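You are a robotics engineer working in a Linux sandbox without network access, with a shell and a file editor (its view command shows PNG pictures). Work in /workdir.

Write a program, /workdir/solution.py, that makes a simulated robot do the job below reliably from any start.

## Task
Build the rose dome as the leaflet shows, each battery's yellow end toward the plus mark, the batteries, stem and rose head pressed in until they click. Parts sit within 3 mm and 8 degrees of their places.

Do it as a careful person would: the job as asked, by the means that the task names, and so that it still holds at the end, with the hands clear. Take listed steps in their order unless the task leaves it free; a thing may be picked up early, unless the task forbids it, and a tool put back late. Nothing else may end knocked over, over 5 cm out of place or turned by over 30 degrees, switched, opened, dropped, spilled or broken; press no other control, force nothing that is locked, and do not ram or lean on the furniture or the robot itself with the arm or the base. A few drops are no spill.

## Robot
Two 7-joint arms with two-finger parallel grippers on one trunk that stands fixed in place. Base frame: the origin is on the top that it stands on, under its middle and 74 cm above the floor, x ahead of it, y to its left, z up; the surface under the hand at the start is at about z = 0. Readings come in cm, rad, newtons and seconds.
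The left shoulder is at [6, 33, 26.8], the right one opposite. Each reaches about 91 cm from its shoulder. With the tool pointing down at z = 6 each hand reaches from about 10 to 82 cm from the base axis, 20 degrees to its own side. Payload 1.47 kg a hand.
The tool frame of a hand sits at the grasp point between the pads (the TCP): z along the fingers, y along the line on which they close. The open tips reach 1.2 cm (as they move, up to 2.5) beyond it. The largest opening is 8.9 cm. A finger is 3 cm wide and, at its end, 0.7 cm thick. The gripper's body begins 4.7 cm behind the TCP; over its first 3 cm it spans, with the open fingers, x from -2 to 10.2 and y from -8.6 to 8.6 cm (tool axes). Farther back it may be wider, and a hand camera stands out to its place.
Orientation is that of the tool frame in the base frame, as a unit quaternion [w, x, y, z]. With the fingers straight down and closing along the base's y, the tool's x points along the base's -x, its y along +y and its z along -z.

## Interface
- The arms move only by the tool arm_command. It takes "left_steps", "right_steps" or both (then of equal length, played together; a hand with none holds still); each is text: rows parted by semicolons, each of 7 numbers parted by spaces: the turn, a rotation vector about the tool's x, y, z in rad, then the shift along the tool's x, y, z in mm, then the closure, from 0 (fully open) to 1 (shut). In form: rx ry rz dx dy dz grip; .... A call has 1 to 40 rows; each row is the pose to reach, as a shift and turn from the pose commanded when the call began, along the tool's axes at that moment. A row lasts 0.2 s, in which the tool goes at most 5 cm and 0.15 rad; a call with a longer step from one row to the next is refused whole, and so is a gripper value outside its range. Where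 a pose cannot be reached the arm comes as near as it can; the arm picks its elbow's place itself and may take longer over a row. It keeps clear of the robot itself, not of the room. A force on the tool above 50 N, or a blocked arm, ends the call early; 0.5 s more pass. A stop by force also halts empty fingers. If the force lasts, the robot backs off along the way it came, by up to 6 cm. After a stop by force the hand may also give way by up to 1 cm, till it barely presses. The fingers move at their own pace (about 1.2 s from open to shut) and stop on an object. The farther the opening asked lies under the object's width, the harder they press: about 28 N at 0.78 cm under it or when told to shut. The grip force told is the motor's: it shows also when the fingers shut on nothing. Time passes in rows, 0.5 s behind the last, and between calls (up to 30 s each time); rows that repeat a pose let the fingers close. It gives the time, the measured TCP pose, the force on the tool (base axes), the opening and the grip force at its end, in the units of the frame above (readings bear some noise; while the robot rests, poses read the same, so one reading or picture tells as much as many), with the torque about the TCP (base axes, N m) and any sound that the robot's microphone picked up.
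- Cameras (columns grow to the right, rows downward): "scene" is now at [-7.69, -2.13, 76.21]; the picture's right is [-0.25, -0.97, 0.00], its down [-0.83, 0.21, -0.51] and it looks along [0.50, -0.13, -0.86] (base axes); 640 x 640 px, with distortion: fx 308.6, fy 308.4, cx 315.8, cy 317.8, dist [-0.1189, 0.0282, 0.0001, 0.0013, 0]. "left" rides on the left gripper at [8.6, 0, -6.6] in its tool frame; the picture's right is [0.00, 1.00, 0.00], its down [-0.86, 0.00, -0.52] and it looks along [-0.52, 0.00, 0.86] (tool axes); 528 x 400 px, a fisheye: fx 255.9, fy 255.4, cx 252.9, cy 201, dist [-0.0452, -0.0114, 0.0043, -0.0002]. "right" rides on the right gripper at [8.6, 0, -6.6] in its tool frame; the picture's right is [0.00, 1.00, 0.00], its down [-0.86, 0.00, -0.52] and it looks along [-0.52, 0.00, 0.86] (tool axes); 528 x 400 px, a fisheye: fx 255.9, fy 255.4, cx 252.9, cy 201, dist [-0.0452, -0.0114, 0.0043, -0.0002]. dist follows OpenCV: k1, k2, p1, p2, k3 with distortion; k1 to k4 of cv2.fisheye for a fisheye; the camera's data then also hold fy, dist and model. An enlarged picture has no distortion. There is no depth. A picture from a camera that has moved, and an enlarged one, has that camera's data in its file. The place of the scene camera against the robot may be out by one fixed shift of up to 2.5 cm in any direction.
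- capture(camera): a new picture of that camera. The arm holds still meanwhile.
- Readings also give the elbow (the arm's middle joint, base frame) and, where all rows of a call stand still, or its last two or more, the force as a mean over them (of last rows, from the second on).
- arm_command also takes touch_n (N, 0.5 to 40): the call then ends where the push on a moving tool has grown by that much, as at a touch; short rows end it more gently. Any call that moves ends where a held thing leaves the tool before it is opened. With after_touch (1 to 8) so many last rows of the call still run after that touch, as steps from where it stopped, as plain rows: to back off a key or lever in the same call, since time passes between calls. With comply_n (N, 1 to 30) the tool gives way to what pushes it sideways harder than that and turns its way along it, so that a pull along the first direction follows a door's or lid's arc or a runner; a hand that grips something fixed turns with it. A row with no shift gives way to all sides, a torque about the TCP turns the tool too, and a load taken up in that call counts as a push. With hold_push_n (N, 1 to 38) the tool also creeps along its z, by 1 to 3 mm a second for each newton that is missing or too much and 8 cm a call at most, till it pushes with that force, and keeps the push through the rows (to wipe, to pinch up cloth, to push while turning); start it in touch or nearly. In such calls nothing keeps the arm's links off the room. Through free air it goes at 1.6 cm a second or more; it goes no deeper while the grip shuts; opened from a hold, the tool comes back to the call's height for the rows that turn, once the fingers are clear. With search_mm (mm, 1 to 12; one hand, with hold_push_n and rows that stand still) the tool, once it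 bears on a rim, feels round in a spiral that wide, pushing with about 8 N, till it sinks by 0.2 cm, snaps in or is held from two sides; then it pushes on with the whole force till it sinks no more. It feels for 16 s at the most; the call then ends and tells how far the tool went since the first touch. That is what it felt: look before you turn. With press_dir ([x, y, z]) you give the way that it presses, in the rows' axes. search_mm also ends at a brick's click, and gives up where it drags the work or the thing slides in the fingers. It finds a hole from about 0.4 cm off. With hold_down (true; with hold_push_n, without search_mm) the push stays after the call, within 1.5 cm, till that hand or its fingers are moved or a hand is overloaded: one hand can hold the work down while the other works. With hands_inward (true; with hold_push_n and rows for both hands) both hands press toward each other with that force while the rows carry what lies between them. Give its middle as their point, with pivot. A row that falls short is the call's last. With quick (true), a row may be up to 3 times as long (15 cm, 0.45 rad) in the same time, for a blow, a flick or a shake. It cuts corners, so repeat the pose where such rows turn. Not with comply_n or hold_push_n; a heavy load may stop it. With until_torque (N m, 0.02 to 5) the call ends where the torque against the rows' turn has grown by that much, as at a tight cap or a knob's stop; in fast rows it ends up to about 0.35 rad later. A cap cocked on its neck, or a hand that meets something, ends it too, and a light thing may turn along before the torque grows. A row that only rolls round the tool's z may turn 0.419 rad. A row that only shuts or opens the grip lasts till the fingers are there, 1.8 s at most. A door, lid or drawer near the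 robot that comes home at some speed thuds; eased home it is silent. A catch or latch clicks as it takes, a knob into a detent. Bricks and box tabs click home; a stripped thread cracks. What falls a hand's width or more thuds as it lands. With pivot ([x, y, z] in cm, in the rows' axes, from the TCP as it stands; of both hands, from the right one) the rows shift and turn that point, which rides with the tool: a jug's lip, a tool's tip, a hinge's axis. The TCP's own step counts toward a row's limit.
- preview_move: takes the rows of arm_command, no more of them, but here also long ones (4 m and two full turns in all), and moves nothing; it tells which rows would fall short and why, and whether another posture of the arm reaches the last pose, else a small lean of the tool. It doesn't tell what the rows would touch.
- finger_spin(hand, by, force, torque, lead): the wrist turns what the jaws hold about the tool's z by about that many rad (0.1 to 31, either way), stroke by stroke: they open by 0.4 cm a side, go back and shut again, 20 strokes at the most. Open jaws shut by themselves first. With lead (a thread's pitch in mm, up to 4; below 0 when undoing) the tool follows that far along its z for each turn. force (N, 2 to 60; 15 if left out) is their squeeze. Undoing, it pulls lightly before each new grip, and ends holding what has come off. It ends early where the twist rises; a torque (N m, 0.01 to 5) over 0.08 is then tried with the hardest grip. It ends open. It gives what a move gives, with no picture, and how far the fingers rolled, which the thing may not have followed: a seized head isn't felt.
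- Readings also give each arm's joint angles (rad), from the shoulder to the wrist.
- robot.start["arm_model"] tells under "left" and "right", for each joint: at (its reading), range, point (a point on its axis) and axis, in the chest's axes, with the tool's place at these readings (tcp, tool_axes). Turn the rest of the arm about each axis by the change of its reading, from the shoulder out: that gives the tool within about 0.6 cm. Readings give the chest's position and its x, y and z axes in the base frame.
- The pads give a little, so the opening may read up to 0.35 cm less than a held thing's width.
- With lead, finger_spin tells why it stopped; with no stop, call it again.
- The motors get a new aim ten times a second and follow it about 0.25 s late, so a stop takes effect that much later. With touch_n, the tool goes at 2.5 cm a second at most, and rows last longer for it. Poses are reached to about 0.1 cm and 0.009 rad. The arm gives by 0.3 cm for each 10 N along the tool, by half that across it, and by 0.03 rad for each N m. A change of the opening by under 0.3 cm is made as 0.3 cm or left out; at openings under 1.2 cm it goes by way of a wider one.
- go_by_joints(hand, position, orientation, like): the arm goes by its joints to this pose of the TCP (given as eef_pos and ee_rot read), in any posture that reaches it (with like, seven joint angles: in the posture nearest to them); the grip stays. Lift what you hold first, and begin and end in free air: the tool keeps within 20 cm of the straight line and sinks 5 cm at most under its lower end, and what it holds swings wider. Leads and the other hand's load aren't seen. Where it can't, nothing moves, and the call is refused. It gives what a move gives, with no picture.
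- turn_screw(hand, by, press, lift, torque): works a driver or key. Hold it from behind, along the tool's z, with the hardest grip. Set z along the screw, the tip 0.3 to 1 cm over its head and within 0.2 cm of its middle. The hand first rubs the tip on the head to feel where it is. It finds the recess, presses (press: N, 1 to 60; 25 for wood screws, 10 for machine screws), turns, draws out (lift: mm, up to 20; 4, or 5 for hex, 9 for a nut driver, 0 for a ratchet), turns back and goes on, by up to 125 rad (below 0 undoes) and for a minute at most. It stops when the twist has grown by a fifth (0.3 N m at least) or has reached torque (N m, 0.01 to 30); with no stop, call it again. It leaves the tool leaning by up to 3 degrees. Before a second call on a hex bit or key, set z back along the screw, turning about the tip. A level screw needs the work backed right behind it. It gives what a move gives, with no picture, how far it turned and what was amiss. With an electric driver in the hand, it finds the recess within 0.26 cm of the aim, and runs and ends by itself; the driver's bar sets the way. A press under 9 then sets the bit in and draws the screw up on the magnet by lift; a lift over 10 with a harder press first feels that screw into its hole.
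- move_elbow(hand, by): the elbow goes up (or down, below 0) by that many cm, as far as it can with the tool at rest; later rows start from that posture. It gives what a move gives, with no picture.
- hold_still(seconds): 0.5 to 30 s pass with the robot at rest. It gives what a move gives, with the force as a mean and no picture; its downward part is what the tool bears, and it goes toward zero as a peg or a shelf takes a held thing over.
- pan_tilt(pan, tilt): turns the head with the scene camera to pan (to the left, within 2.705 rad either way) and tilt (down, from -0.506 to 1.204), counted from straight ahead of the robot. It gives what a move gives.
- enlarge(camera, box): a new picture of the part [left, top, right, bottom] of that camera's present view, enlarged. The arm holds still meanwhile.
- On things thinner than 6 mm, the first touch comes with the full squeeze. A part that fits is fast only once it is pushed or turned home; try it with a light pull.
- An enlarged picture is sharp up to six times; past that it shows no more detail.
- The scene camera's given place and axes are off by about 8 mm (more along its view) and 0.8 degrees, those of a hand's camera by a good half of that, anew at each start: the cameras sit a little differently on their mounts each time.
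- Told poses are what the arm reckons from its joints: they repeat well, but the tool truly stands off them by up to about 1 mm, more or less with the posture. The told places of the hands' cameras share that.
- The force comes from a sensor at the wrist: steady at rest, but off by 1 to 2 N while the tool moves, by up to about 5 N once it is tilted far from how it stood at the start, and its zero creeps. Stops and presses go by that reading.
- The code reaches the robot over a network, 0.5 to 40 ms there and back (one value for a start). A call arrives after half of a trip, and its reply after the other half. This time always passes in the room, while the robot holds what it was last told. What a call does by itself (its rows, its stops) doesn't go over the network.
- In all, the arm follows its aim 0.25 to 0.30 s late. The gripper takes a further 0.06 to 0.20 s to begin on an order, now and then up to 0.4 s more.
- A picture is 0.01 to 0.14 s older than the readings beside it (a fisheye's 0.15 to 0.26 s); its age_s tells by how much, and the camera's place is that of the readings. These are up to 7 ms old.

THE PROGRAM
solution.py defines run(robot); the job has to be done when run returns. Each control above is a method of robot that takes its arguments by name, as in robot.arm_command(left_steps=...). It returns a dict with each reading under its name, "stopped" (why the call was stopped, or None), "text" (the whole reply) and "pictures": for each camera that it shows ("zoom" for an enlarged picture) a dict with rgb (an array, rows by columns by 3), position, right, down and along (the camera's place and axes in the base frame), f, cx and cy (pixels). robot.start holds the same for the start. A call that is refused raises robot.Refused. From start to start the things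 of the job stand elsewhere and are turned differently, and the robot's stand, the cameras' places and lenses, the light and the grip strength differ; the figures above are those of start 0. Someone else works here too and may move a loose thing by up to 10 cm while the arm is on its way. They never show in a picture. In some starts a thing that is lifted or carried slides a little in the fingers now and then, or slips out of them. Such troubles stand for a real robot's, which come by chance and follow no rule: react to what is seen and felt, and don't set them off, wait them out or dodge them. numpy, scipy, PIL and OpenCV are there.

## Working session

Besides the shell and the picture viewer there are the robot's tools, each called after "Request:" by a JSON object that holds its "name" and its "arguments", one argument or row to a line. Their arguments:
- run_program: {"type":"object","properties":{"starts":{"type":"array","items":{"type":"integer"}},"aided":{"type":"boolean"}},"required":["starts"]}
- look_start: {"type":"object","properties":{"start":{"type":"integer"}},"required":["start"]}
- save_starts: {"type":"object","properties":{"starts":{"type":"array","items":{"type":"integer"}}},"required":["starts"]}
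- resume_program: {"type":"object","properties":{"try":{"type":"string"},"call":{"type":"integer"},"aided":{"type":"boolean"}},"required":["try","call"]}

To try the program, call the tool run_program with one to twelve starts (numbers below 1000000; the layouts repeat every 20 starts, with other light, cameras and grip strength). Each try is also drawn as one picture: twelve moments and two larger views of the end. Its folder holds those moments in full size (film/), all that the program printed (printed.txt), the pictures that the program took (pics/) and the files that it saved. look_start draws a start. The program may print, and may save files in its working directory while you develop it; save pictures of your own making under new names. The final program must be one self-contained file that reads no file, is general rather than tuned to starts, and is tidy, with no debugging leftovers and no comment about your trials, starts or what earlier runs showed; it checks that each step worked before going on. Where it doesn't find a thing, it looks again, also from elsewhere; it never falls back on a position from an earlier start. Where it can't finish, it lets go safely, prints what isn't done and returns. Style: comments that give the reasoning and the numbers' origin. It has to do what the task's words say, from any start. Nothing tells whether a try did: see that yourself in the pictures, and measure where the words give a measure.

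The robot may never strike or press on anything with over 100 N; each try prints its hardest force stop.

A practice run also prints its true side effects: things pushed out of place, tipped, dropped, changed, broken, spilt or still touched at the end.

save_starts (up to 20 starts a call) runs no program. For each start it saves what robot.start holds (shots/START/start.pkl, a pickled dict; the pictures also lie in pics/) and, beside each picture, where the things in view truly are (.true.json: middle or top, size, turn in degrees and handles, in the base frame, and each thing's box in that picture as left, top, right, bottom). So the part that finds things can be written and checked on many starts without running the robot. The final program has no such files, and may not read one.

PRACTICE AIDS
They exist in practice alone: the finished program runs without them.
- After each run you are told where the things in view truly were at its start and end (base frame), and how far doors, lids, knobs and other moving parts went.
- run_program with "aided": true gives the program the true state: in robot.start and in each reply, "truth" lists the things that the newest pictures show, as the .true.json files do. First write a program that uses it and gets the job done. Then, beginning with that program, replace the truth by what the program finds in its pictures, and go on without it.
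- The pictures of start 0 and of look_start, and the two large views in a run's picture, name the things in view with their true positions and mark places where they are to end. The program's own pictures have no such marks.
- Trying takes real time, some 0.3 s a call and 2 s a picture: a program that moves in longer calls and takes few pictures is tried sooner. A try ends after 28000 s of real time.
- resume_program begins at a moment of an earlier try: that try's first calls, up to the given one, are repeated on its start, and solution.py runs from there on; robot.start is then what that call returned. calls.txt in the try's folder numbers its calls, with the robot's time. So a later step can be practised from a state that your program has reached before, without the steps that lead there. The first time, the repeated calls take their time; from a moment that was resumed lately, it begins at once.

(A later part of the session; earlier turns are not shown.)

View /tmp/m.png

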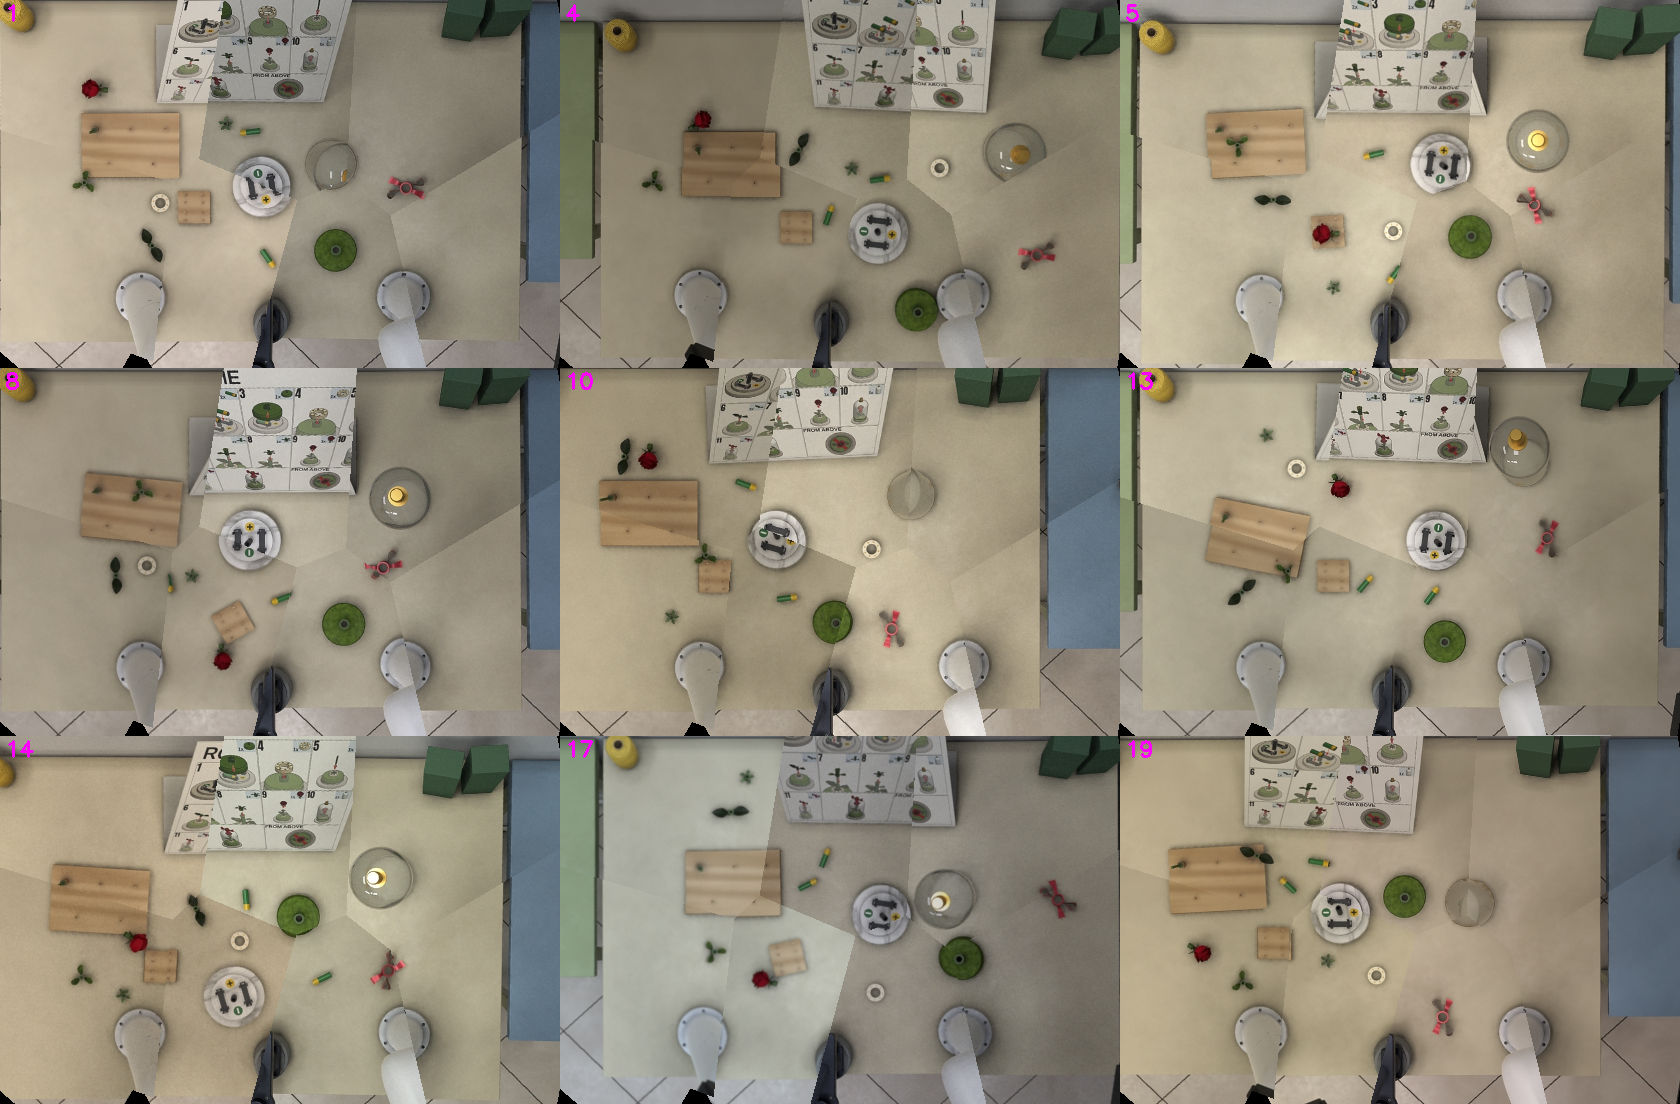

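```bash
cd /workdir; ls; ls dev; wc -l dev/*.py
```

```text
dev
pics
runs
shots
solution.py
start0
sv
__pycache__
a_geom.py
b_arm.py
c_cam.py
cal0.py
d_parts.py
dims.py
lib0.py
mkx.sh
mont.py
mosaic.py
rose0.py
survey_prog.py
truth.py
x_exp.py
xlib.py
   115 dev/a_geom.py
   405 dev/b_arm.py
   243 dev/c_cam.py
    30 dev/cal0.py
    20 dev/d_parts.py
    23 dev/dims.py
    63 dev/lib0.py
    13 dev/mont.py
    12 dev/mosaic.py
    38 dev/rose0.py
   944 dev/survey_prog.py
     7 dev/truth.py
   175 dev/x_exp.py
   958 dev/xlib.py
  3046 total
```

```bash
cd /workdir; cat dev/a_geom.py dev/b_arm.py
```

```text
from functools import cached_property

import cv2
import numpy as np
from scipy import ndimage
from scipy.optimize import least_squares
from scipy.sparse.csgraph import dijkstra
from scipy.spatial.transform import Rotation

# ---------------------------------------------------------------- geometry

X, Y, UP = np.eye(3)
TURN = 2 * np.pi


class Trouble(Exception):
    """A step did not work out; the text says what was seen or felt."""


def unit(v):
    v = np.asarray(v, float)
    return v / (np.linalg.norm(v, axis=-1, keepdims=True) + 1e-12)


def length(v):
    return np.linalg.norm(v, axis=-1)


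def rot(vector):
    return Rotation.from_rotvec(vector).as_matrix()


def rotvec(matrix):
    return Rotation.from_matrix(matrix).as_rotvec()


def heading(angle):
    return np.stack([np.cos(angle), np.sin(angle), np.zeros_like(angle)], -1)


def bearing(v):
    return float(np.arctan2(v[1], v[0]))


def wrap(angle, period=TURN):
    return (angle + period / 2) % period - period / 2


def at_height(p, z):
    return np.array([p[0], p[1], z], float)


def between(a, b):
    """The shortest rotation that takes direction a to direction b."""
    a, b = unit(a), unit(b)
    axis = np.cross(a, b)
    if length(axis) < 1e-9:
        axis = np.cross(a, X if abs(a[0]) < 0.9 else Y) * 1e-9
    return rot(unit(axis * 1e6) * np.arctan2(length(axis), a @ b))


def axes_from(z, y):
    """Right-handed axes with the given z, and y as near the given y as can be."""
    z = unit(z)
    y = unit(y - z * (z @ y))
    return np.column_stack([np.cross(y, z), y, z])


def pointing_down(camera_side, lean=0.0):
    """Tool axes: fingers down, the camera on the side with this bearing.

    With lean > 0 the hand leans toward the camera, which then looks more level.
    """
    return axes_from(-UP, np.cross(-UP, heading(camera_side))) @ rot(-lean * Y)


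class Pose:
    """A place (cm) and axes (columns); a * b chains them, a(points) maps points."""

    def __init__(self, p=(0, 0, 0), R=np.eye(3)):
        self.p, self.R = np.array(p, float), np.array(R, float)

    def __mul__(self, other):
        return Pose(self(other.p), self.R @ other.R)

    def __call__(self, points):
        return np.asarray(points, float) @ self.R.T + self.p

    def inverse(self):
        return Pose(-self.R.T @ self.p, self.R.T)

    def shifted(self, by):
        return Pose(self.p + by, self.R)

    def toward(self, other, share):
        return Pose(self.p + share * (other.p - self.p),
                    self.R @ rot(share * rotvec(self.R.T @ other.R)))

    @property
    def axis(self):
        return self.R[:, 2]

    @property
    def yaw(self):
        return bearing((between(self.axis, UP) @ self.R)[:, 0])

    @property
    def tilt(self):
        return float(np.arccos(np.clip(self.R[2, 2], -1, 1)))


def upright(p, yaw=0.0):
    return Pose(p, rot(yaw * UP))


# ---------------------------------------------------------------- the room

def cylinder(middle, radius, top, foot=-5.0):
    """Distance from points to an upright cylinder."""
    def distance(points):
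        out = np.hypot(points[..., 0] - middle[0], points[..., 1] - middle[1]) - radius
        over = np.maximum(points[..., 2] - top, foot - points[..., 2])
        return np.where((out > 0) & (over > 0), np.hypot(out, over), np.maximum(out, over))
    return distance


def block(pose, half):
    """Distance from points to a box with these half sizes about pose."""
    back = pose.inverse()

    def distance(points):
        out = np.abs(back(points)) - half
        return length(np.maximum(out, 0)) + np.minimum(out.max(-1), 0)
    return distance


def balls(spheres):
    """Distance from points to a set of spheres (rows of x, y, z, radius)."""
    def distance(points):
        square = ((points ** 2).sum(-1)[..., None] + (spheres[:, :3] ** 2).sum(-1)
                  - 2 * points @ spheres[:, :3].T)
        return (np.sqrt(np.maximum(square, 0)) - spheres[:, 3]).min(-1)
    return distance


# ---------------------------------------------------------------- the arms

FULL_GAP = 8.88      # opening at closure 0; it falls linearly to 0 at closure 1
FINGER_HALF = 1.55   # half a finger's width


def tip_reach(gap):
    """How far the tips stand beyond the TCP: they swing on 5.5 cm links, 1.2 open, 2.5 at most."""
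    return np.sqrt(5.5 ** 2 - (gap / 2 - 0.9) ** 2) - 3.0


def finger_spheres(gap):
    """Spheres (tool frame) that fill both fingers: 0.7 cm thick at the end, 1.3 cm higher up."""
    tip = tip_reach(gap)
    one = [(x, gap / 2 + 0.35, tip - 0.35, 0.35) for x in (-1.2, -0.4, 0.4, 1.2)]
    one += [(x, gap / 2 + 0.65, tip - back, 0.7) for x in (-0.9, 0.9) for back in (1.6, 2.6, 3.6)]
    one = np.array(one)
    return np.vstack([one, one * [1, -1, 1, 1]])


def body_spheres(gap):
    """Spheres (tool frame) round the knuckles, the gripper's body and the camera on its strut."""
    tip = tip_reach(gap)
    side = np.array([(0, gap / 2 + 1.6, tip - 5.0, 1.7), (0, 0.33 * gap + 4.5, tip - 7.7, 1.7),
                     (0, 3.0, -7.0, 2.8), (0, 2.0, -11.5, 3.9)])
    middle = [(0, 0, -7.0, 2.8), (0, 0, -16.5, 5.0), (9.3, 0, -7.7, 2.5), (6.0, 0, -10.5, 1.5),
              (-4.3, 0, -10.2, 2.8)]
    return np.vstack([side, side * [1, -1, 1, 1], middle])


class Chain:
    """One arm's kinematics, for many postures at once, from the robot's own arm model."""

    def __init__(self, model, chest):
        self.at = np.array(model["at"])
        self.low, self.high = np.array(model["range"]).T
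        self.points = chest(model["point"])
        self.axes = unit(np.array(model["axis"]) @ chest.R.T)
        self.tool = chest * Pose(model["tcp"], Rotation.from_matrix(
            np.array(model["tool_axes"]).T).as_matrix())
        self.cross = np.array([np.cross(np.eye(3), a) for a in self.axes])
        self.shoulder = self.points[0]

    def forward(self, q):
        """TCP places, tool axes, and each joint's point and axis, for postures q (n, 7)."""
        n = len(q)
        R, t = np.tile(np.eye(3), (n, 1, 1)), np.zeros((n, 3))
        points, axes = np.empty((n, 7, 3)), np.empty((n, 7, 3))
        sin, cos = np.sin(q - self.at), np.cos(q - self.at)
        for j, K in enumerate(self.cross):
            points[:, j], axes[:, j] = R @ self.points[j] + t, R @ self.axes[j]
            R = R @ (np.eye(3) + sin[:, j, None, None] * K + (1 - cos[:, j, None, None]) * (K @ K))
            t = points[:, j] - R @ self.points[j]
        return R @ self.tool.p + t, R @ self.tool.R, points, axes

    def pose(self, q):
        p, R = self.forward(q[None])[:2]
        return Pose(p[0], R[0])

    def solve(self, p, R, q, rounds=25):
        """Damped least squares from postures q to poses (p, R); gives postures and which arrived."""
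        q = q.copy()
        for i in range(rounds + 1):
            tcp, tool, points, axes = self.forward(q)
            # 20 cm per rad weighs turns like shifts at about a hand's length.
            error = np.hstack([(p - tcp) / 20, rotvec(R @ tool.transpose(0, 2, 1))])
            if i == rounds:
                return q, length(error) < 0.01
            J = np.concatenate([np.cross(axes, tcp[:, None] - points) / 20, axes], 2)
            gain = np.linalg.solve(J.transpose(0, 2, 1) @ J + 0.003 * np.eye(6), error[..., None])
            step = (J @ gain)[..., 0]
            step *= np.minimum(1, 0.5 / (np.abs(step).max(1, keepdims=True) + 1e-9))
            q = np.clip(q + step, self.low + 0.12, self.high - 0.12)

    def seeds(self, p):
        """Elbow-up postures that face p, with a spread of elbow swings and wrist turns."""
        face = np.sign(self.axes[0, 2]) * bearing(p - self.shoulder)
        return np.array([[face - 0.6 * swing, 0.0, swing, 1.3, wrist, 1.2, roll]
                         for swing, wrist in ((0, 0), (0.9, 0), (-0.9, 0), (0, 1.5), (0, -1.5))
                         for roll in (-1.6, 1.6)])

    def link_spheres(self, points, axes):
        """Spheres (n, k, 4) round the upper arm (the first four), the forearm and the wrist."""
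        shoulder, bend, elbow, wrist, flange = (points[:, j] for j in (1, 2, 3, 4, 6))
        along = axes[:, 4] * np.sign(((wrist - elbow) * axes[:, 4]).sum(1, keepdims=True))
        rows = [(shoulder + (bend - shoulder) * s, 7.0) for s in (0.25, 0.5, 0.75)] + [(elbow, 8.0)]
        rows += [(wrist - along * back, 6.0) for back in (30, 22, 15, 8, 0)]
        rows += [((wrist + flange) / 2, 6.0), (flange, 4.5)]
        return np.stack([np.column_stack([c, np.full(len(c), r)]) for c, r in rows], 1)


def placed(p, R, spheres):
    """Spheres given in a frame, for n poses (p, R) of that frame: (n, k, 4)."""
    centres = spheres[:, :3] @ R.transpose(0, 2, 1) + p[:, None]
    return np.concatenate([centres, np.broadcast_to(spheres[:, 3:], (*centres.shape[:2], 1))], 2)


def room_left(spheres, obstacles):
    """The least free room (n,) between each set of spheres (n, k, 4) and the obstacles."""
    least = np.full(len(spheres), 50.0)
    for distance in obstacles:
        least = np.minimum(least, (distance(spheres[..., :3]) - spheres[..., 3]).min(1))
    return least


class Hand:
    """One arm with its gripper and camera: plans moves clear of the room and carries them out."""

    def __init__(self, cell, name):
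        self.cell, self.robot, self.name = cell, cell.robot, name
        start = cell.robot.start
        chest = Pose(start["chest position"], np.array(start["chest axes"]).T)
        self.chain = Chain(start["arm_model"][name], chest)
        self.aim = self.pose          # the commanded pose, from which rows count
        self.closure = 0.0 if self.reading("finger_force") < 5 else 1.0
        self.load = np.zeros((0, 4))  # spheres round what is held, in the tool frame
        self.mount = Pose()           # the camera's true pose in its told frame
        self.lens = View(start["pictures"][name])
        self.camera = self.pose.inverse() * self.lens.told   # as told, in the tool frame

    def reading(self, what):
        return self.cell.last[f"{self.name}_{what}"]

    @property
    def pose(self):
        w, x, y, z = self.reading("ee_rot")
        return Pose(self.reading("eef_pos"), Rotation.from_quat([x, y, z, w]).as_matrix())

    @property
    def q(self):
        return np.array(self.reading("joint angles"))

    @property
    def gap(self):
        return self.reading("finger_gap")

    @property
    def force(self):
        return np.array(self.reading("wrist_force"))

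    @property
    def other(self):
        return next(hand for hand in self.cell.hands if hand is not self)

    # ---- planning

    def spheres(self):
        """Spheres round the whole arm as it stands, with the margin that the robot keeps between arms."""
        p, R, points, axes = self.chain.forward(self.q[None])
        tool = np.vstack([body_spheres(self.gap), finger_spheres(self.gap)[::3], self.load])
        arm = np.vstack([self.chain.link_spheres(points, axes)[0], [*self.chain.shoulder, 7.5]])
        return np.vstack([arm + [0, 0, 0, 2.5], placed(p, R, tool)[0] + [0, 0, 0, 1.0]])

    def room(self, q, gap, load=None, ignore=(), other=True, fingers=True):
        """Free room in cm round the arm, and what it holds, in each of the postures q."""
        p, R, points, axes = self.chain.forward(q)
        links = self.chain.link_spheres(points, axes)
        tool = [body_spheres(gap)]
        if fingers:
            tool += [finger_spheres(gap), self.load if load is None else load]
        tool = placed(p, R, np.vstack(tool))
        around = self.cell.obstacles(ignore) + [self.other.column()]
        if other:
            around.append(balls(self.other.spheres()))
        far = np.concatenate([links[:, 5:], tool], 1)
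        to_upper_arm = length(far[:, 2:, None, :3] - links[:, None, :3, :3]) - far[:, 2:, None, 3] - 6.5
        return np.minimum.reduce([room_left(links[:, :5], around), to_upper_arm.min((1, 2)),
                                  room_left(far, around + [self.column()])])

    def column(self):
        """The arm's own foot and shoulder: 6.5 cm in radius, 7 cm higher than the joint."""
        return cylinder(self.chain.shoulder, 6.5, self.chain.shoulder[2] + 7)

    def postures(self, ways, gap, load=None, ignore=(), other=True, need=0.8):
        """For each way (a list of poses gone through in straight lines): cost and first posture.

        The cost is infinite where no posture follows the way with the needed room to spare.
        It prefers room, joints far from their ends, a plain elbow and a short trip.
        The fingers are checked at the first pose only: later ones are meant to touch things.
        """
        chain = self.chain
        seeds = [np.vstack([chain.seeds(way[0].p), self.q]) for way in ways]
        q, owner = np.vstack(seeds), np.repeat(np.arange(len(ways)), len(seeds[0]))
        room, edge, first = np.full(len(q), 50.0), np.full(len(q), 9.0), q
        for k in range(len(ways[0])):
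            p, R = np.array([way[k].p for way in ways]), np.array([way[k].R for way in ways])
            before = q
            q, ok = chain.solve(p[owner], R[owner], q, 10 if k else 25)
            if k:
                ok &= np.abs(q - before).max(1) < 1.0
            else:
                first = q
            q, first, owner, room, edge = q[ok], first[ok], owner[ok], room[ok], edge[ok]
            if not len(q):
                break
            room = np.minimum(room, self.room(q, gap, load, ignore, other, fingers=k == 0))
            edge = np.minimum(edge, np.minimum(q - chain.low, chain.high - q).min(1))
        cost = (0.6 * np.maximum(0, 4 - room) + 5 * np.maximum(0, 0.45 - edge)
                + 0.5 * np.abs(first[:, 2]) + 0.3 * np.abs(first[:, 4])
                + 1.5 * np.maximum(0, 0.5 - np.abs(first[:, 5]))
                + 0.15 * length((first - self.q) * [1, 1, 1, 1, 1, 1, 0.6]))
        cost[room < need] = np.inf
        costs, best = np.full(len(ways), np.inf), np.zeros((len(ways), 7))
        for i in np.argsort(-cost):
            costs[owner[i]], best[owner[i]] = cost[i], first[i]
        return costs, best

    def route(self, goal, upright_only=False):
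        """Postures to pass on the way to the posture goal, joined by straight joint moves."""
        start, chain = self.q, self.chain
        ends = self.room(np.array([start, goal]), self.gap)
        tool_axis = chain.pose(start).axis

        def free(a, b):
            q = np.linspace(a, b, int(np.abs(b - a).max() / 0.04) + 2)
            p, R = chain.forward(q)[:2]
            # 2.5 cm of room on the way; near an end that has less, as much as it has.
            need = np.minimum.reduce([np.full(len(q), 2.5)] + [
                room - 0.3 + 4 * np.abs(q - end).max(1) for room, end in zip(ends, (start, goal))])
            level = not upright_only or (R[:, :, 2] @ tool_axis).min() > np.cos(0.3)
            return level and bool((self.room(q, self.gap) >= need).all())

        if free(start, goal):
            return [goal]
        # Stations: each end raised, and postures in between raised and drawn in at random.
        random = np.random.default_rng(0)
        lifts = np.array([6.0, 14.0, 24.0])
        share = np.concatenate([np.zeros(3), np.ones(3), random.uniform(0, 1, 70)])
        q = start + share[:, None] * (goal - start)
        q[6:] += random.normal(0, 0.35, (70, 7)) * [1, 0.3, 0.5, 0.3, 0.3, 0.3, 1]
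        p, R = chain.forward(q)[:2]
        p[:, 2] += np.concatenate([lifts, lifts, random.uniform(0, 28, 70)])
        if upright_only:
            R = np.array([between(r[:, 2], tool_axis) @ r for r in R])
        q, ok = chain.solve(p, R, q)
        q = q[ok & (self.room(q, self.gap) > 2.5)]
        nodes = np.vstack([start, goal, q])
        span = length((nodes[:, None] - nodes) * [1.5, 1.5, 1, 1, 0.6, 0.6, 0.4]) + 0.3
        checked = set()
        for _ in range(400):   # shortest path first; an edge is only checked when it is used
            reach, before = dijkstra(span, indices=1, return_predecessors=True)
            if not np.isfinite(reach[0]):
                break
            path = [0]
            while path[-1] != 1:
                path.append(before[path[-1]])
            for a, b in zip(path, path[1:]):
                if (a, b) not in checked and not free(nodes[a], nodes[b]):
                    span[a, b] = span[b, a] = np.inf
                    break
                checked.add((a, b))
            else:
                return list(nodes[path[1:]])
        return None

    # ---- moving

    def travel(self, pose, posture, upright_only=False):
        """Go by joints through free air to pose, in this posture. False if no way is found."""
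        route = self.route(posture, upright_only)
        if route is None:
            return False
        legs = []
        for a, b in zip([self.q] + route, route):
            # Legs that stay near their chord leave the robot no reason to pick its own detour.
            for n in range(1, 9):
                p = self.chain.forward(np.linspace(a, b, 2 * n + 1))[0]
                if (length(p[1::2] - (p[:-1:2] + p[2::2]) / 2).max() < 8
                        and (np.minimum(p[:-1:2, 2], p[2::2, 2]) - p[1::2, 2]).max() < 2.5):
                    break
            legs += list(np.linspace(a, b, n + 1)[1:])
        for q in legs:
            if not self.leg(pose if q is legs[-1] else self.chain.pose(q), q):
                return False
        return True

    def leg(self, pose, posture):
        x, y, z, w = Rotation.from_matrix(pose.R).as_quat()
        try:
            self.cell.last = self.robot.go_by_joints(
                hand=self.name, position=[float(v) for v in pose.p],
                orientation=[float(v) for v in (w, x, y, z)], like=[float(v) for v in posture])
        except self.robot.Refused as refusal:
            log("refused", self.name, refusal, self.pose.p, pose.p, self.q, posture)
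            # The tool can still be led along the same way in rows, unless the wrist has to flip.
            if np.abs(posture - self.q)[[2, 4]].max() > 1.5:
                return False
            way = [self.chain.pose(q) for q in np.linspace(self.q, posture, 13)[1:-1]]
            return self.follow(way + [pose], step=4.0) is None
        self.aim = pose
        if self.cell.last["stopped"] or length(self.pose.p - pose.p) > 0.6:
            log("travel stopped", self.name, self.cell.last["stopped"], self.pose.p, pose.p)
            self.aim = self.pose
            return False
        return True

    def rows(self, poses):
        back = self.aim.inverse()
        steps = [back * pose for pose in poses]
        return ";".join(" ".join(f"{v:.4f}" for v in (*rotvec(s.R), *(10 * s.p), self.closure))
                        for s in steps)

    def send(self, poses, **options):
        self.cell.last = self.robot.arm_command(**{f"{self.name}_steps": self.rows(poses)}, **options)
        stopped = self.cell.last["stopped"]
        # After a stop, a push or a row that fell short, the robot counts from where the tool is.
        lost = length(self.pose.p - poses[-1].p) > 0.5
        if lost and not stopped and "hold_push_n" not in options:
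            log("LOST", self.pose.p, poses[-1].p, self.q, self.room(self.q[None], self.gap), self.cell.last["text"][-300:])
        if stopped and "as much as was asked" not in stopped:
            log("STOP", self.pose.p, poses[-1].p, self.q, self.room(self.q[None], self.gap), stopped)
        self.aim = self.pose if stopped or lost or "hold_push_n" in options else poses[-1]
        return stopped or (lost and "hold_push_n" not in options and "fell short") or None

    def follow(self, way, step=2.5, **options):
        """Move through these poses, at most step cm a row; gives why it stopped early, or None."""
        poses = []
        for a, b in zip([self.aim] + way, way):
            turn = length(rotvec(a.R.T @ b.R))
            n = int(np.ceil(max(length(b.p - a.p) / step, turn / 0.12, 1)))
            poses += [a.toward(b, i / n) for i in range(1, n + 1)]
        for i in range(0, len(poses), 40):
            stopped = self.send(poses[i:i + 40], **options)
            if stopped:
                return stopped
        return None

    def line(self, pose, step=2.5, **options):
        return self.follow([pose], step, **options)

    def set_gap(self, gap):
        self.closure = float(np.clip(1 - gap / FULL_GAP, 0, 1))
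        return self.send([self.aim])

    # ---- looking

    def shot(self, point, radius):
        """An enlarged picture of what lies within radius cm of point."""
        tool = self.pose
        camera = tool * self.camera * self.mount
        middle = self.lens.pixels(point, camera)
        # Six times is the most that an enlargement gains.
        half = max(self.lens.focal[0] * np.arctan(radius / length(point - camera.p)), self.lens.size[0] / 12)
        half = min(half, self.lens.size[1] / 2)
        middle = np.clip(middle, half, self.lens.size - half)
        reply = self.robot.enlarge(camera=self.name, box=[int(v) for v in (*(middle - half), *(middle + half))])
        self.cell.zoomreply = reply
        return View(reply["pictures"]["zoom"], self.mount, tool, self.gap)

    def viewing_pose(self, eye, point, roll):
        """The tool pose with the camera at eye and point 14 degrees above the picture's middle,
        where the fingers are least in the way. With roll 0 the gripper is beyond or over the camera."""
        along = unit(point - eye)
        right = np.cross(UP, along) if length(along[:2]) > 0.01 else Y
        looking = axes_from(along, np.cross(along, right)) @ rot(roll * UP) @ rot(-0.24 * X)
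        return Pose(eye, looking) * self.camera.inverse()

    def go(self, ways, extra=0.0, **how):
        """Travel to the start of the best of these ways; gives its number, or None."""
        costs, postures = self.postures(ways, self.gap, **how)
        costs = costs + extra
        for i in np.argsort(costs)[:6]:
            if np.isfinite(costs[i]) and self.travel(ways[i][0], postures[i]):
                return i
        return None

    def go_look(self, eyes, point, extra=0.0):
        """Bring the camera to one of the places eyes, aimed at point."""
        rolls = np.arange(12) * TURN / 12
        ways = [[self.viewing_pose(eye, point, roll)] for eye in eyes for roll in rolls]
        leaning = np.array([1 + way[0].axis[2] for way in ways])
        extra = np.repeat(np.broadcast_to(extra, len(eyes)), len(rolls))
        return self.go(ways, extra + 1.5 * leaning, need=1.5) is not None
```

```bash
cd /workdir; cat dev/c_cam.py dev/d_parts.py
```

```text
# ---------------------------------------------------------------- pictures

class View:
    """A picture with its camera: maps points of the base frame to pixels and back."""

    def __init__(self, picture, mount=Pose(), tool=None, gap=FULL_GAP):
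        self.rgb, self.tool, self.gap = picture["rgb"], tool, gap
        axes = np.column_stack([picture[k] for k in ("right", "down", "along")])
        self.told = Pose(picture["position"], Rotation.from_matrix(axes).as_matrix())
        self.camera = self.told * mount
        self.focal = np.array([picture["f"], picture.get("fy", picture["f"])])
        self.centre = np.array([picture["cx"], picture["cy"]])
        self.model, self.dist = picture.get("model"), picture.get("dist")
        self.size = np.array(self.rgb.shape[1::-1])

    def pixels(self, points, camera=None):
        c = (camera or self.camera).inverse()(points)
        flat = c[..., :2] / np.maximum(c[..., 2:], 1e-3)
        k = self.dist
        if self.model == "fisheye":
            angle = np.arctan2(length(c[..., :2]), c[..., 2])
            flat = unit(c[..., :2]) * (angle * np.polyval([*k[::-1], 1], angle ** 2))[..., None]
        elif k is not None:
            a, b, r2 = flat[..., 0], flat[..., 1], np.minimum((flat ** 2).sum(-1), 4)
            s = np.polyval([k[4], k[1], k[0], 1], r2)
            flat = np.stack([a * s + 2 * k[2] * a * b + k[3] * (r2 + 2 * a * a),
                             b * s + k[2] * (r2 + 2 * b * b) + 2 * k[3] * a * b], -1)
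        return flat * self.focal + self.centre

    def rays(self, pixels):
        """Directions through these pixels; for enlarged pictures, which have no distortion."""
        flat = (np.asarray(pixels, float) - self.centre) / self.focal
        return unit(np.concatenate([flat, np.ones_like(flat[..., :1])], -1)) @ self.camera.R.T

    def on_level(self, pixels, z):
        rays = self.rays(pixels)
        return self.camera.p + rays * ((z - self.camera.p[2]) / rays[..., 2:])

    @cached_property
    def shades(self):
        """Log of the colours, so that a step between two colours is the same in any light."""
        return np.log(cv2.GaussianBlur(self.rgb.astype(np.float32), (0, 0), 1.0) + 10)

    def scale(self, point):
        """Pixels per cm at this point."""
        return self.focal[0] / (self.camera.axis @ (point - self.camera.p))

    def shows(self, points):
        """Which points lie in the picture and not behind one of the camera's own fingers."""
        pixels = self.pixels(points)
        seen = ((pixels > 3) & (pixels < self.size - 4)).all(-1)
        if self.tool is not None:
            back, tip = self.tool.inverse(), tip_reach(self.gap)
            eye = back(self.camera.p)
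            way = back(points) - eye + 1e-9
            for side in (1, -1):
                corners = np.array([[-FINGER_HALF - 0.1, side * (self.gap / 2 - 0.04), -9],
                                    [FINGER_HALF + 0.1, side * (self.gap / 2 + 1.3), tip + 0.1]])
                hits = (corners[:, None] - eye) / way.reshape(-1, 3)
                enter, leave = hits.min(0).max(1), hits.max(0).min(1)
                seen &= ~((enter < leave) & (enter < 1.03)).reshape(seen.shape)
        return seen


def sample(image, pixels):
    pixels = np.asarray(pixels, np.float32)
    return cv2.remap(image, pixels[..., 0], pixels[..., 1], cv2.INTER_LINEAR,
                     borderMode=cv2.BORDER_REPLICATE)


# ---------------------------------------------------------------- fitting outlines

# An outline is a function from the eye's place, in the thing's own frame, to rows of 12
# numbers: a point on a visible edge, the edge's direction, the way out of the shape, and
# a cue, weights on log red, green and blue whose sum is higher inside than outside.
DARK = np.array([-0.33, -0.33, -0.33])
BRIGHT = -DARK
YELLOW = np.array([0.4, 0.4, -0.8])
GREEN = np.array([-1.0, 0.8, -0.2])
RED = np.array([0.8, -0.9, -0.1])
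ANY = np.zeros(3)   # any change of colour


def edge_rows(points, along, out, cue):
    return np.hstack([np.broadcast_to(a, np.shape(points)) for a in (points, along, out, cue)])


def rim(z, radius, cue, eye=None, side=1, middle=(0, 0), n=40):
    """A level circle; with eye only its near half (side 1) or far half (side -1)."""
    out = heading(np.arange(n) * TURN / n)
    if eye is not None:
        out = out[side * (out @ eye - radius) > 0.1 * length(eye[:2])]
    return edge_rows(at_height(middle, z) + radius * out, np.cross(UP, out), out, cue)


def stroke(a, b, out, cue, n=10):
    """A straight edge from a to b."""
    a, b = np.array(a, float), np.array(b, float)
    return edge_rows(a + np.linspace(0.08, 0.92, n)[:, None] * (b - a), unit(b - a), out, cue)


def flanks(low, high, radius, cue, eye, n=10):
    """The two straight sides of an upright cylinder; none when it is seen end on."""
    if length(eye[:2]) < max(1.5 * radius, 0.15 * abs(eye[2])):
        return np.zeros((0, 12))
    spread = np.arccos(radius / length(eye[:2]))
    outs = heading(bearing(eye) + np.array([spread, -spread]))
    return np.vstack([stroke(radius * out + low * UP, radius * out + high * UP, out, cue, n)
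                      for out in outs])


def in_picture(view, pose, outline):
    """The outline's visible rows, with their pixels and outward normals in the picture."""
    rows = outline(pose.inverse()(view.camera.p))
    rows = rows[view.shows(pose(rows[:, :3]))]
    pixels = view.pixels(pose(rows[:, :3]))
    along, out = (view.pixels(pose(rows[:, :3] + 0.01 * rows[:, k:k + 3])) - pixels for k in (3, 6))
    normals = unit(along)[:, ::-1] * [1, -1]
    return rows, pixels, normals * np.sign((normals * out).sum(1, keepdims=True))


def contrast(steps, cues):
    """How well colour steps (inside minus outside; last axis) agree with their cues."""
    return np.where(cues.any(-1), (steps * cues).sum(-1), length(steps) * 0.58)


def find_edges(view, pose, outline, reach):
    """For each outline point the best edge within reach cm, across the outline.

    Gives the points, the edges' pixels, their normals and their weights (0: no edge).
    """
    rows, pixels, normals = in_picture(view, pose, outline)
    if not len(rows):
        return rows[:, :3], pixels, normals, np.zeros(0)
    span = max(reach * view.scale(pose.p), 3.5)
    pitch = max(0.5, span / 30)
    across = np.arange(-span - 3 * pitch, span + 3 * pitch, pitch)
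    grid = pixels[:, None] + across[:, None] * normals[:, None]
    sideways = normals[:, None, ::-1] * [1, -1]
    profile = sum(sample(view.shades, grid + s * sideways) for s in (-1.5, 0, 1.5)) / 3
    blur = max(1.0, pitch)
    # Scaled so that a sharp edge gives about the size of its step.
    steps = -ndimage.gaussian_filter1d(profile, blur / pitch, axis=1, order=1) * (3 + 2 * blur) / pitch
    strength = contrast(steps, rows[:, None, 9:])
    peaks = (strength[:, 1:-1] >= strength[:, :-2]) & (strength[:, 1:-1] > strength[:, 2:])
    merit = np.sqrt(np.maximum(strength[:, 1:-1], 0)) * peaks * np.exp(-(across[1:-1] / span) ** 2)
    best, each = merit.argmax(1) + 1, np.arange(len(rows))
    left, top, right = (strength[each, best + k] for k in (-1, 0, 1))
    offset = across[best] + pitch * np.clip((left - right) / (2 * (left - 2 * top + right) - 1e-9), -1, 1)
    weights = np.clip((top - 0.05) / 0.12, 0, 1) * (merit.max(1) > 0)
    return rows[:, :3], pixels + offset[:, None] * normals, normals, weights


def solve_edges(misses, weights, spread, tolerance, start):
    """Robust Gauss-Newton: the numbers, expected within spread of 0, that make misses small."""
    x = start.copy()
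    for _ in range(4):
        miss = misses(x)
        J = np.column_stack([(misses(x + 1e-4 * e) - miss) / 1e-4 for e in np.eye(len(x))])
        # Neighbouring edge points err together, so each counts as a quarter of a measurement.
        w = weights / (1 + (miss / tolerance) ** 2) ** 2 / (2 * tolerance) ** 2
        x -= np.linalg.solve(J.T @ (J * w[:, None]) + np.diag(spread ** -2.0),
                             J.T @ (w * miss) + x / spread ** 2)
    return x


def fit(views, outline, guess, spread, reach=0.3, frame=np.eye(3)):
    """Move the pose guess till the outline lies on the edges in all views.

    spread: how far the guess may be off along (cm) and about (rad) the axes of frame.
    Gives the pose and the share of the outline that has an edge on it.
    """
    def moved(x):
        return Pose(guess.p + frame @ x[:3], rot(frame @ x[3:]) @ guess.R)

    def misses(x):
        pose = moved(x)
        return np.concatenate([((view.pixels(pose(points)) - pixels) * normals).sum(1)
                               / view.scale(guess.p)
                               for view, (points, pixels, normals, _) in zip(views, found)])

    x, finest = np.zeros(6), 1.0 / min(view.scale(guess.p) for view in views)
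    for share in (1, 0.7, 0.45, 0.3, 0.2, 0.2):
        found = [find_edges(view, moved(x), outline, reach * share) for view in views]
        weights = np.concatenate([f[3] for f in found])
        if weights.sum() < 6:
            return guess, 0.0
        x = solve_edges(misses, weights, np.array(spread, float), max(reach * share / 3, finest), x)
    return moved(x), float(np.mean(weights * (np.abs(misses(x)) < max(0.035, 1.5 * finest))))


def search(view, outline, guesses, reach, level=UP):
    """Slide each guess across the picture by up to reach cm; gives the best pose and its score.

    The shift is made in the plane at right angles to level.
    """
    scale = view.scale(guesses[0].p)
    shrink = max(1.0, reach * scale / 40, scale / 30)
    image = cv2.GaussianBlur(view.shades, (0, 0), 0.6 * shrink)
    n = int(reach * scale / shrink) + 1
    shifts = np.mgrid[-n:n + 1, -n:n + 1].reshape(2, -1).T * shrink
    shifts = shifts[length(shifts) <= reach * scale + shrink]
    best = guesses[0], 0.0
    for guess in guesses:
        rows, pixels, normals = in_picture(view, guess, outline)
        if len(rows) < 8:
            continue
        grid, side = pixels[:, None] + shifts, 1.5 * shrink * normals[:, None]
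        strength = contrast(sample(image, grid - side) - sample(image, grid + side), rows[:, None, 9:])
        score = np.tanh(strength / 0.25).mean(0)
        if score.max() > best[1]:
            anchor = guess(rows[:, :3].mean(0))
            ray = view.rays(view.pixels(anchor) + shifts[score.argmax()])
            reached = view.camera.p + ray * (level @ (anchor - view.camera.p)) / (level @ ray)
            best = guess.shifted(reached - anchor), float(score.max())
    return best


def calibrate(views, poses, outline):
    """The camera's true pose in its told frame, from views of one thing that stands on the table.

    poses: the thing as fitted in each view alone, which pins down its edges there.
    Gives that mount and the thing's pose.
    """
    found = [find_edges(view, pose, outline, 0.06) for view, pose in zip(views, poses)]

    def unpack(x):
        return Pose(x[:3], rot(x[3:6])), upright(at_height(poses[0].p, 0) + x[6:9], poses[0].yaw + x[9])

    def misses(x):
        mount, pose = unpack(x)
        return np.concatenate([((view.pixels(pose(points), view.told * mount) - pixels) * normals).sum(1)
                               / view.scale(poses[0].p)
                               for view, (points, pixels, normals, _) in zip(views, found)])

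    # A mount is off by about 5 mm and half a degree; the arm knows the table's height to 1 mm.
    spread = np.array([0.5, 0.5, 0.5, 0.01, 0.01, 0.01, 2, 2, 0.03, 0.2])
    x = np.zeros(10)
    for tolerance in (1.0, 0.3, 0.1):
        x = solve_edges(misses, np.concatenate([f[3] for f in found]), spread, tolerance, x)
    return unpack(x)


# ---------------------------------------------------------------- the parts

# Sizes are in cm, measured on the parts with the calibrated hand cameras. Each part's frame
# has its origin in the middle of its foot and z up, as it stands in the finished dome.
DECK, POST_TOP, POST_R = 2.4, 6.4, 0.675   # base: its deck and the post in the middle
MARK_X, MARK_R = 3.41, 1.065               # the plus mark lies toward +x, the minus toward -x
CRADLE_Y, CRADLE_Z = 2.9, 2.63             # the floors of the two battery cradles


def base_outline(eye):
    rows = [rim(DECK, MARK_R, YELLOW, middle=(MARK_X, 0)), rim(DECK, MARK_R, GREEN, middle=(-MARK_X, 0)),
            rim(POST_TOP, POST_R, DARK, eye, -1, n=24), flanks(DECK + 0.5, POST_TOP, POST_R, DARK, eye)]
    for y in (CRADLE_Y, -CRADLE_Y):
        for side in (1, -1):
            z = DECK if side * (eye[1] - y) > 0 else CRADLE_Z
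            edge = y + side * 0.675
            rows.append(stroke((-1.3, edge, z), (1.3, edge, z), side * Y, DARK, 6))
    return np.vstack(rows)
```

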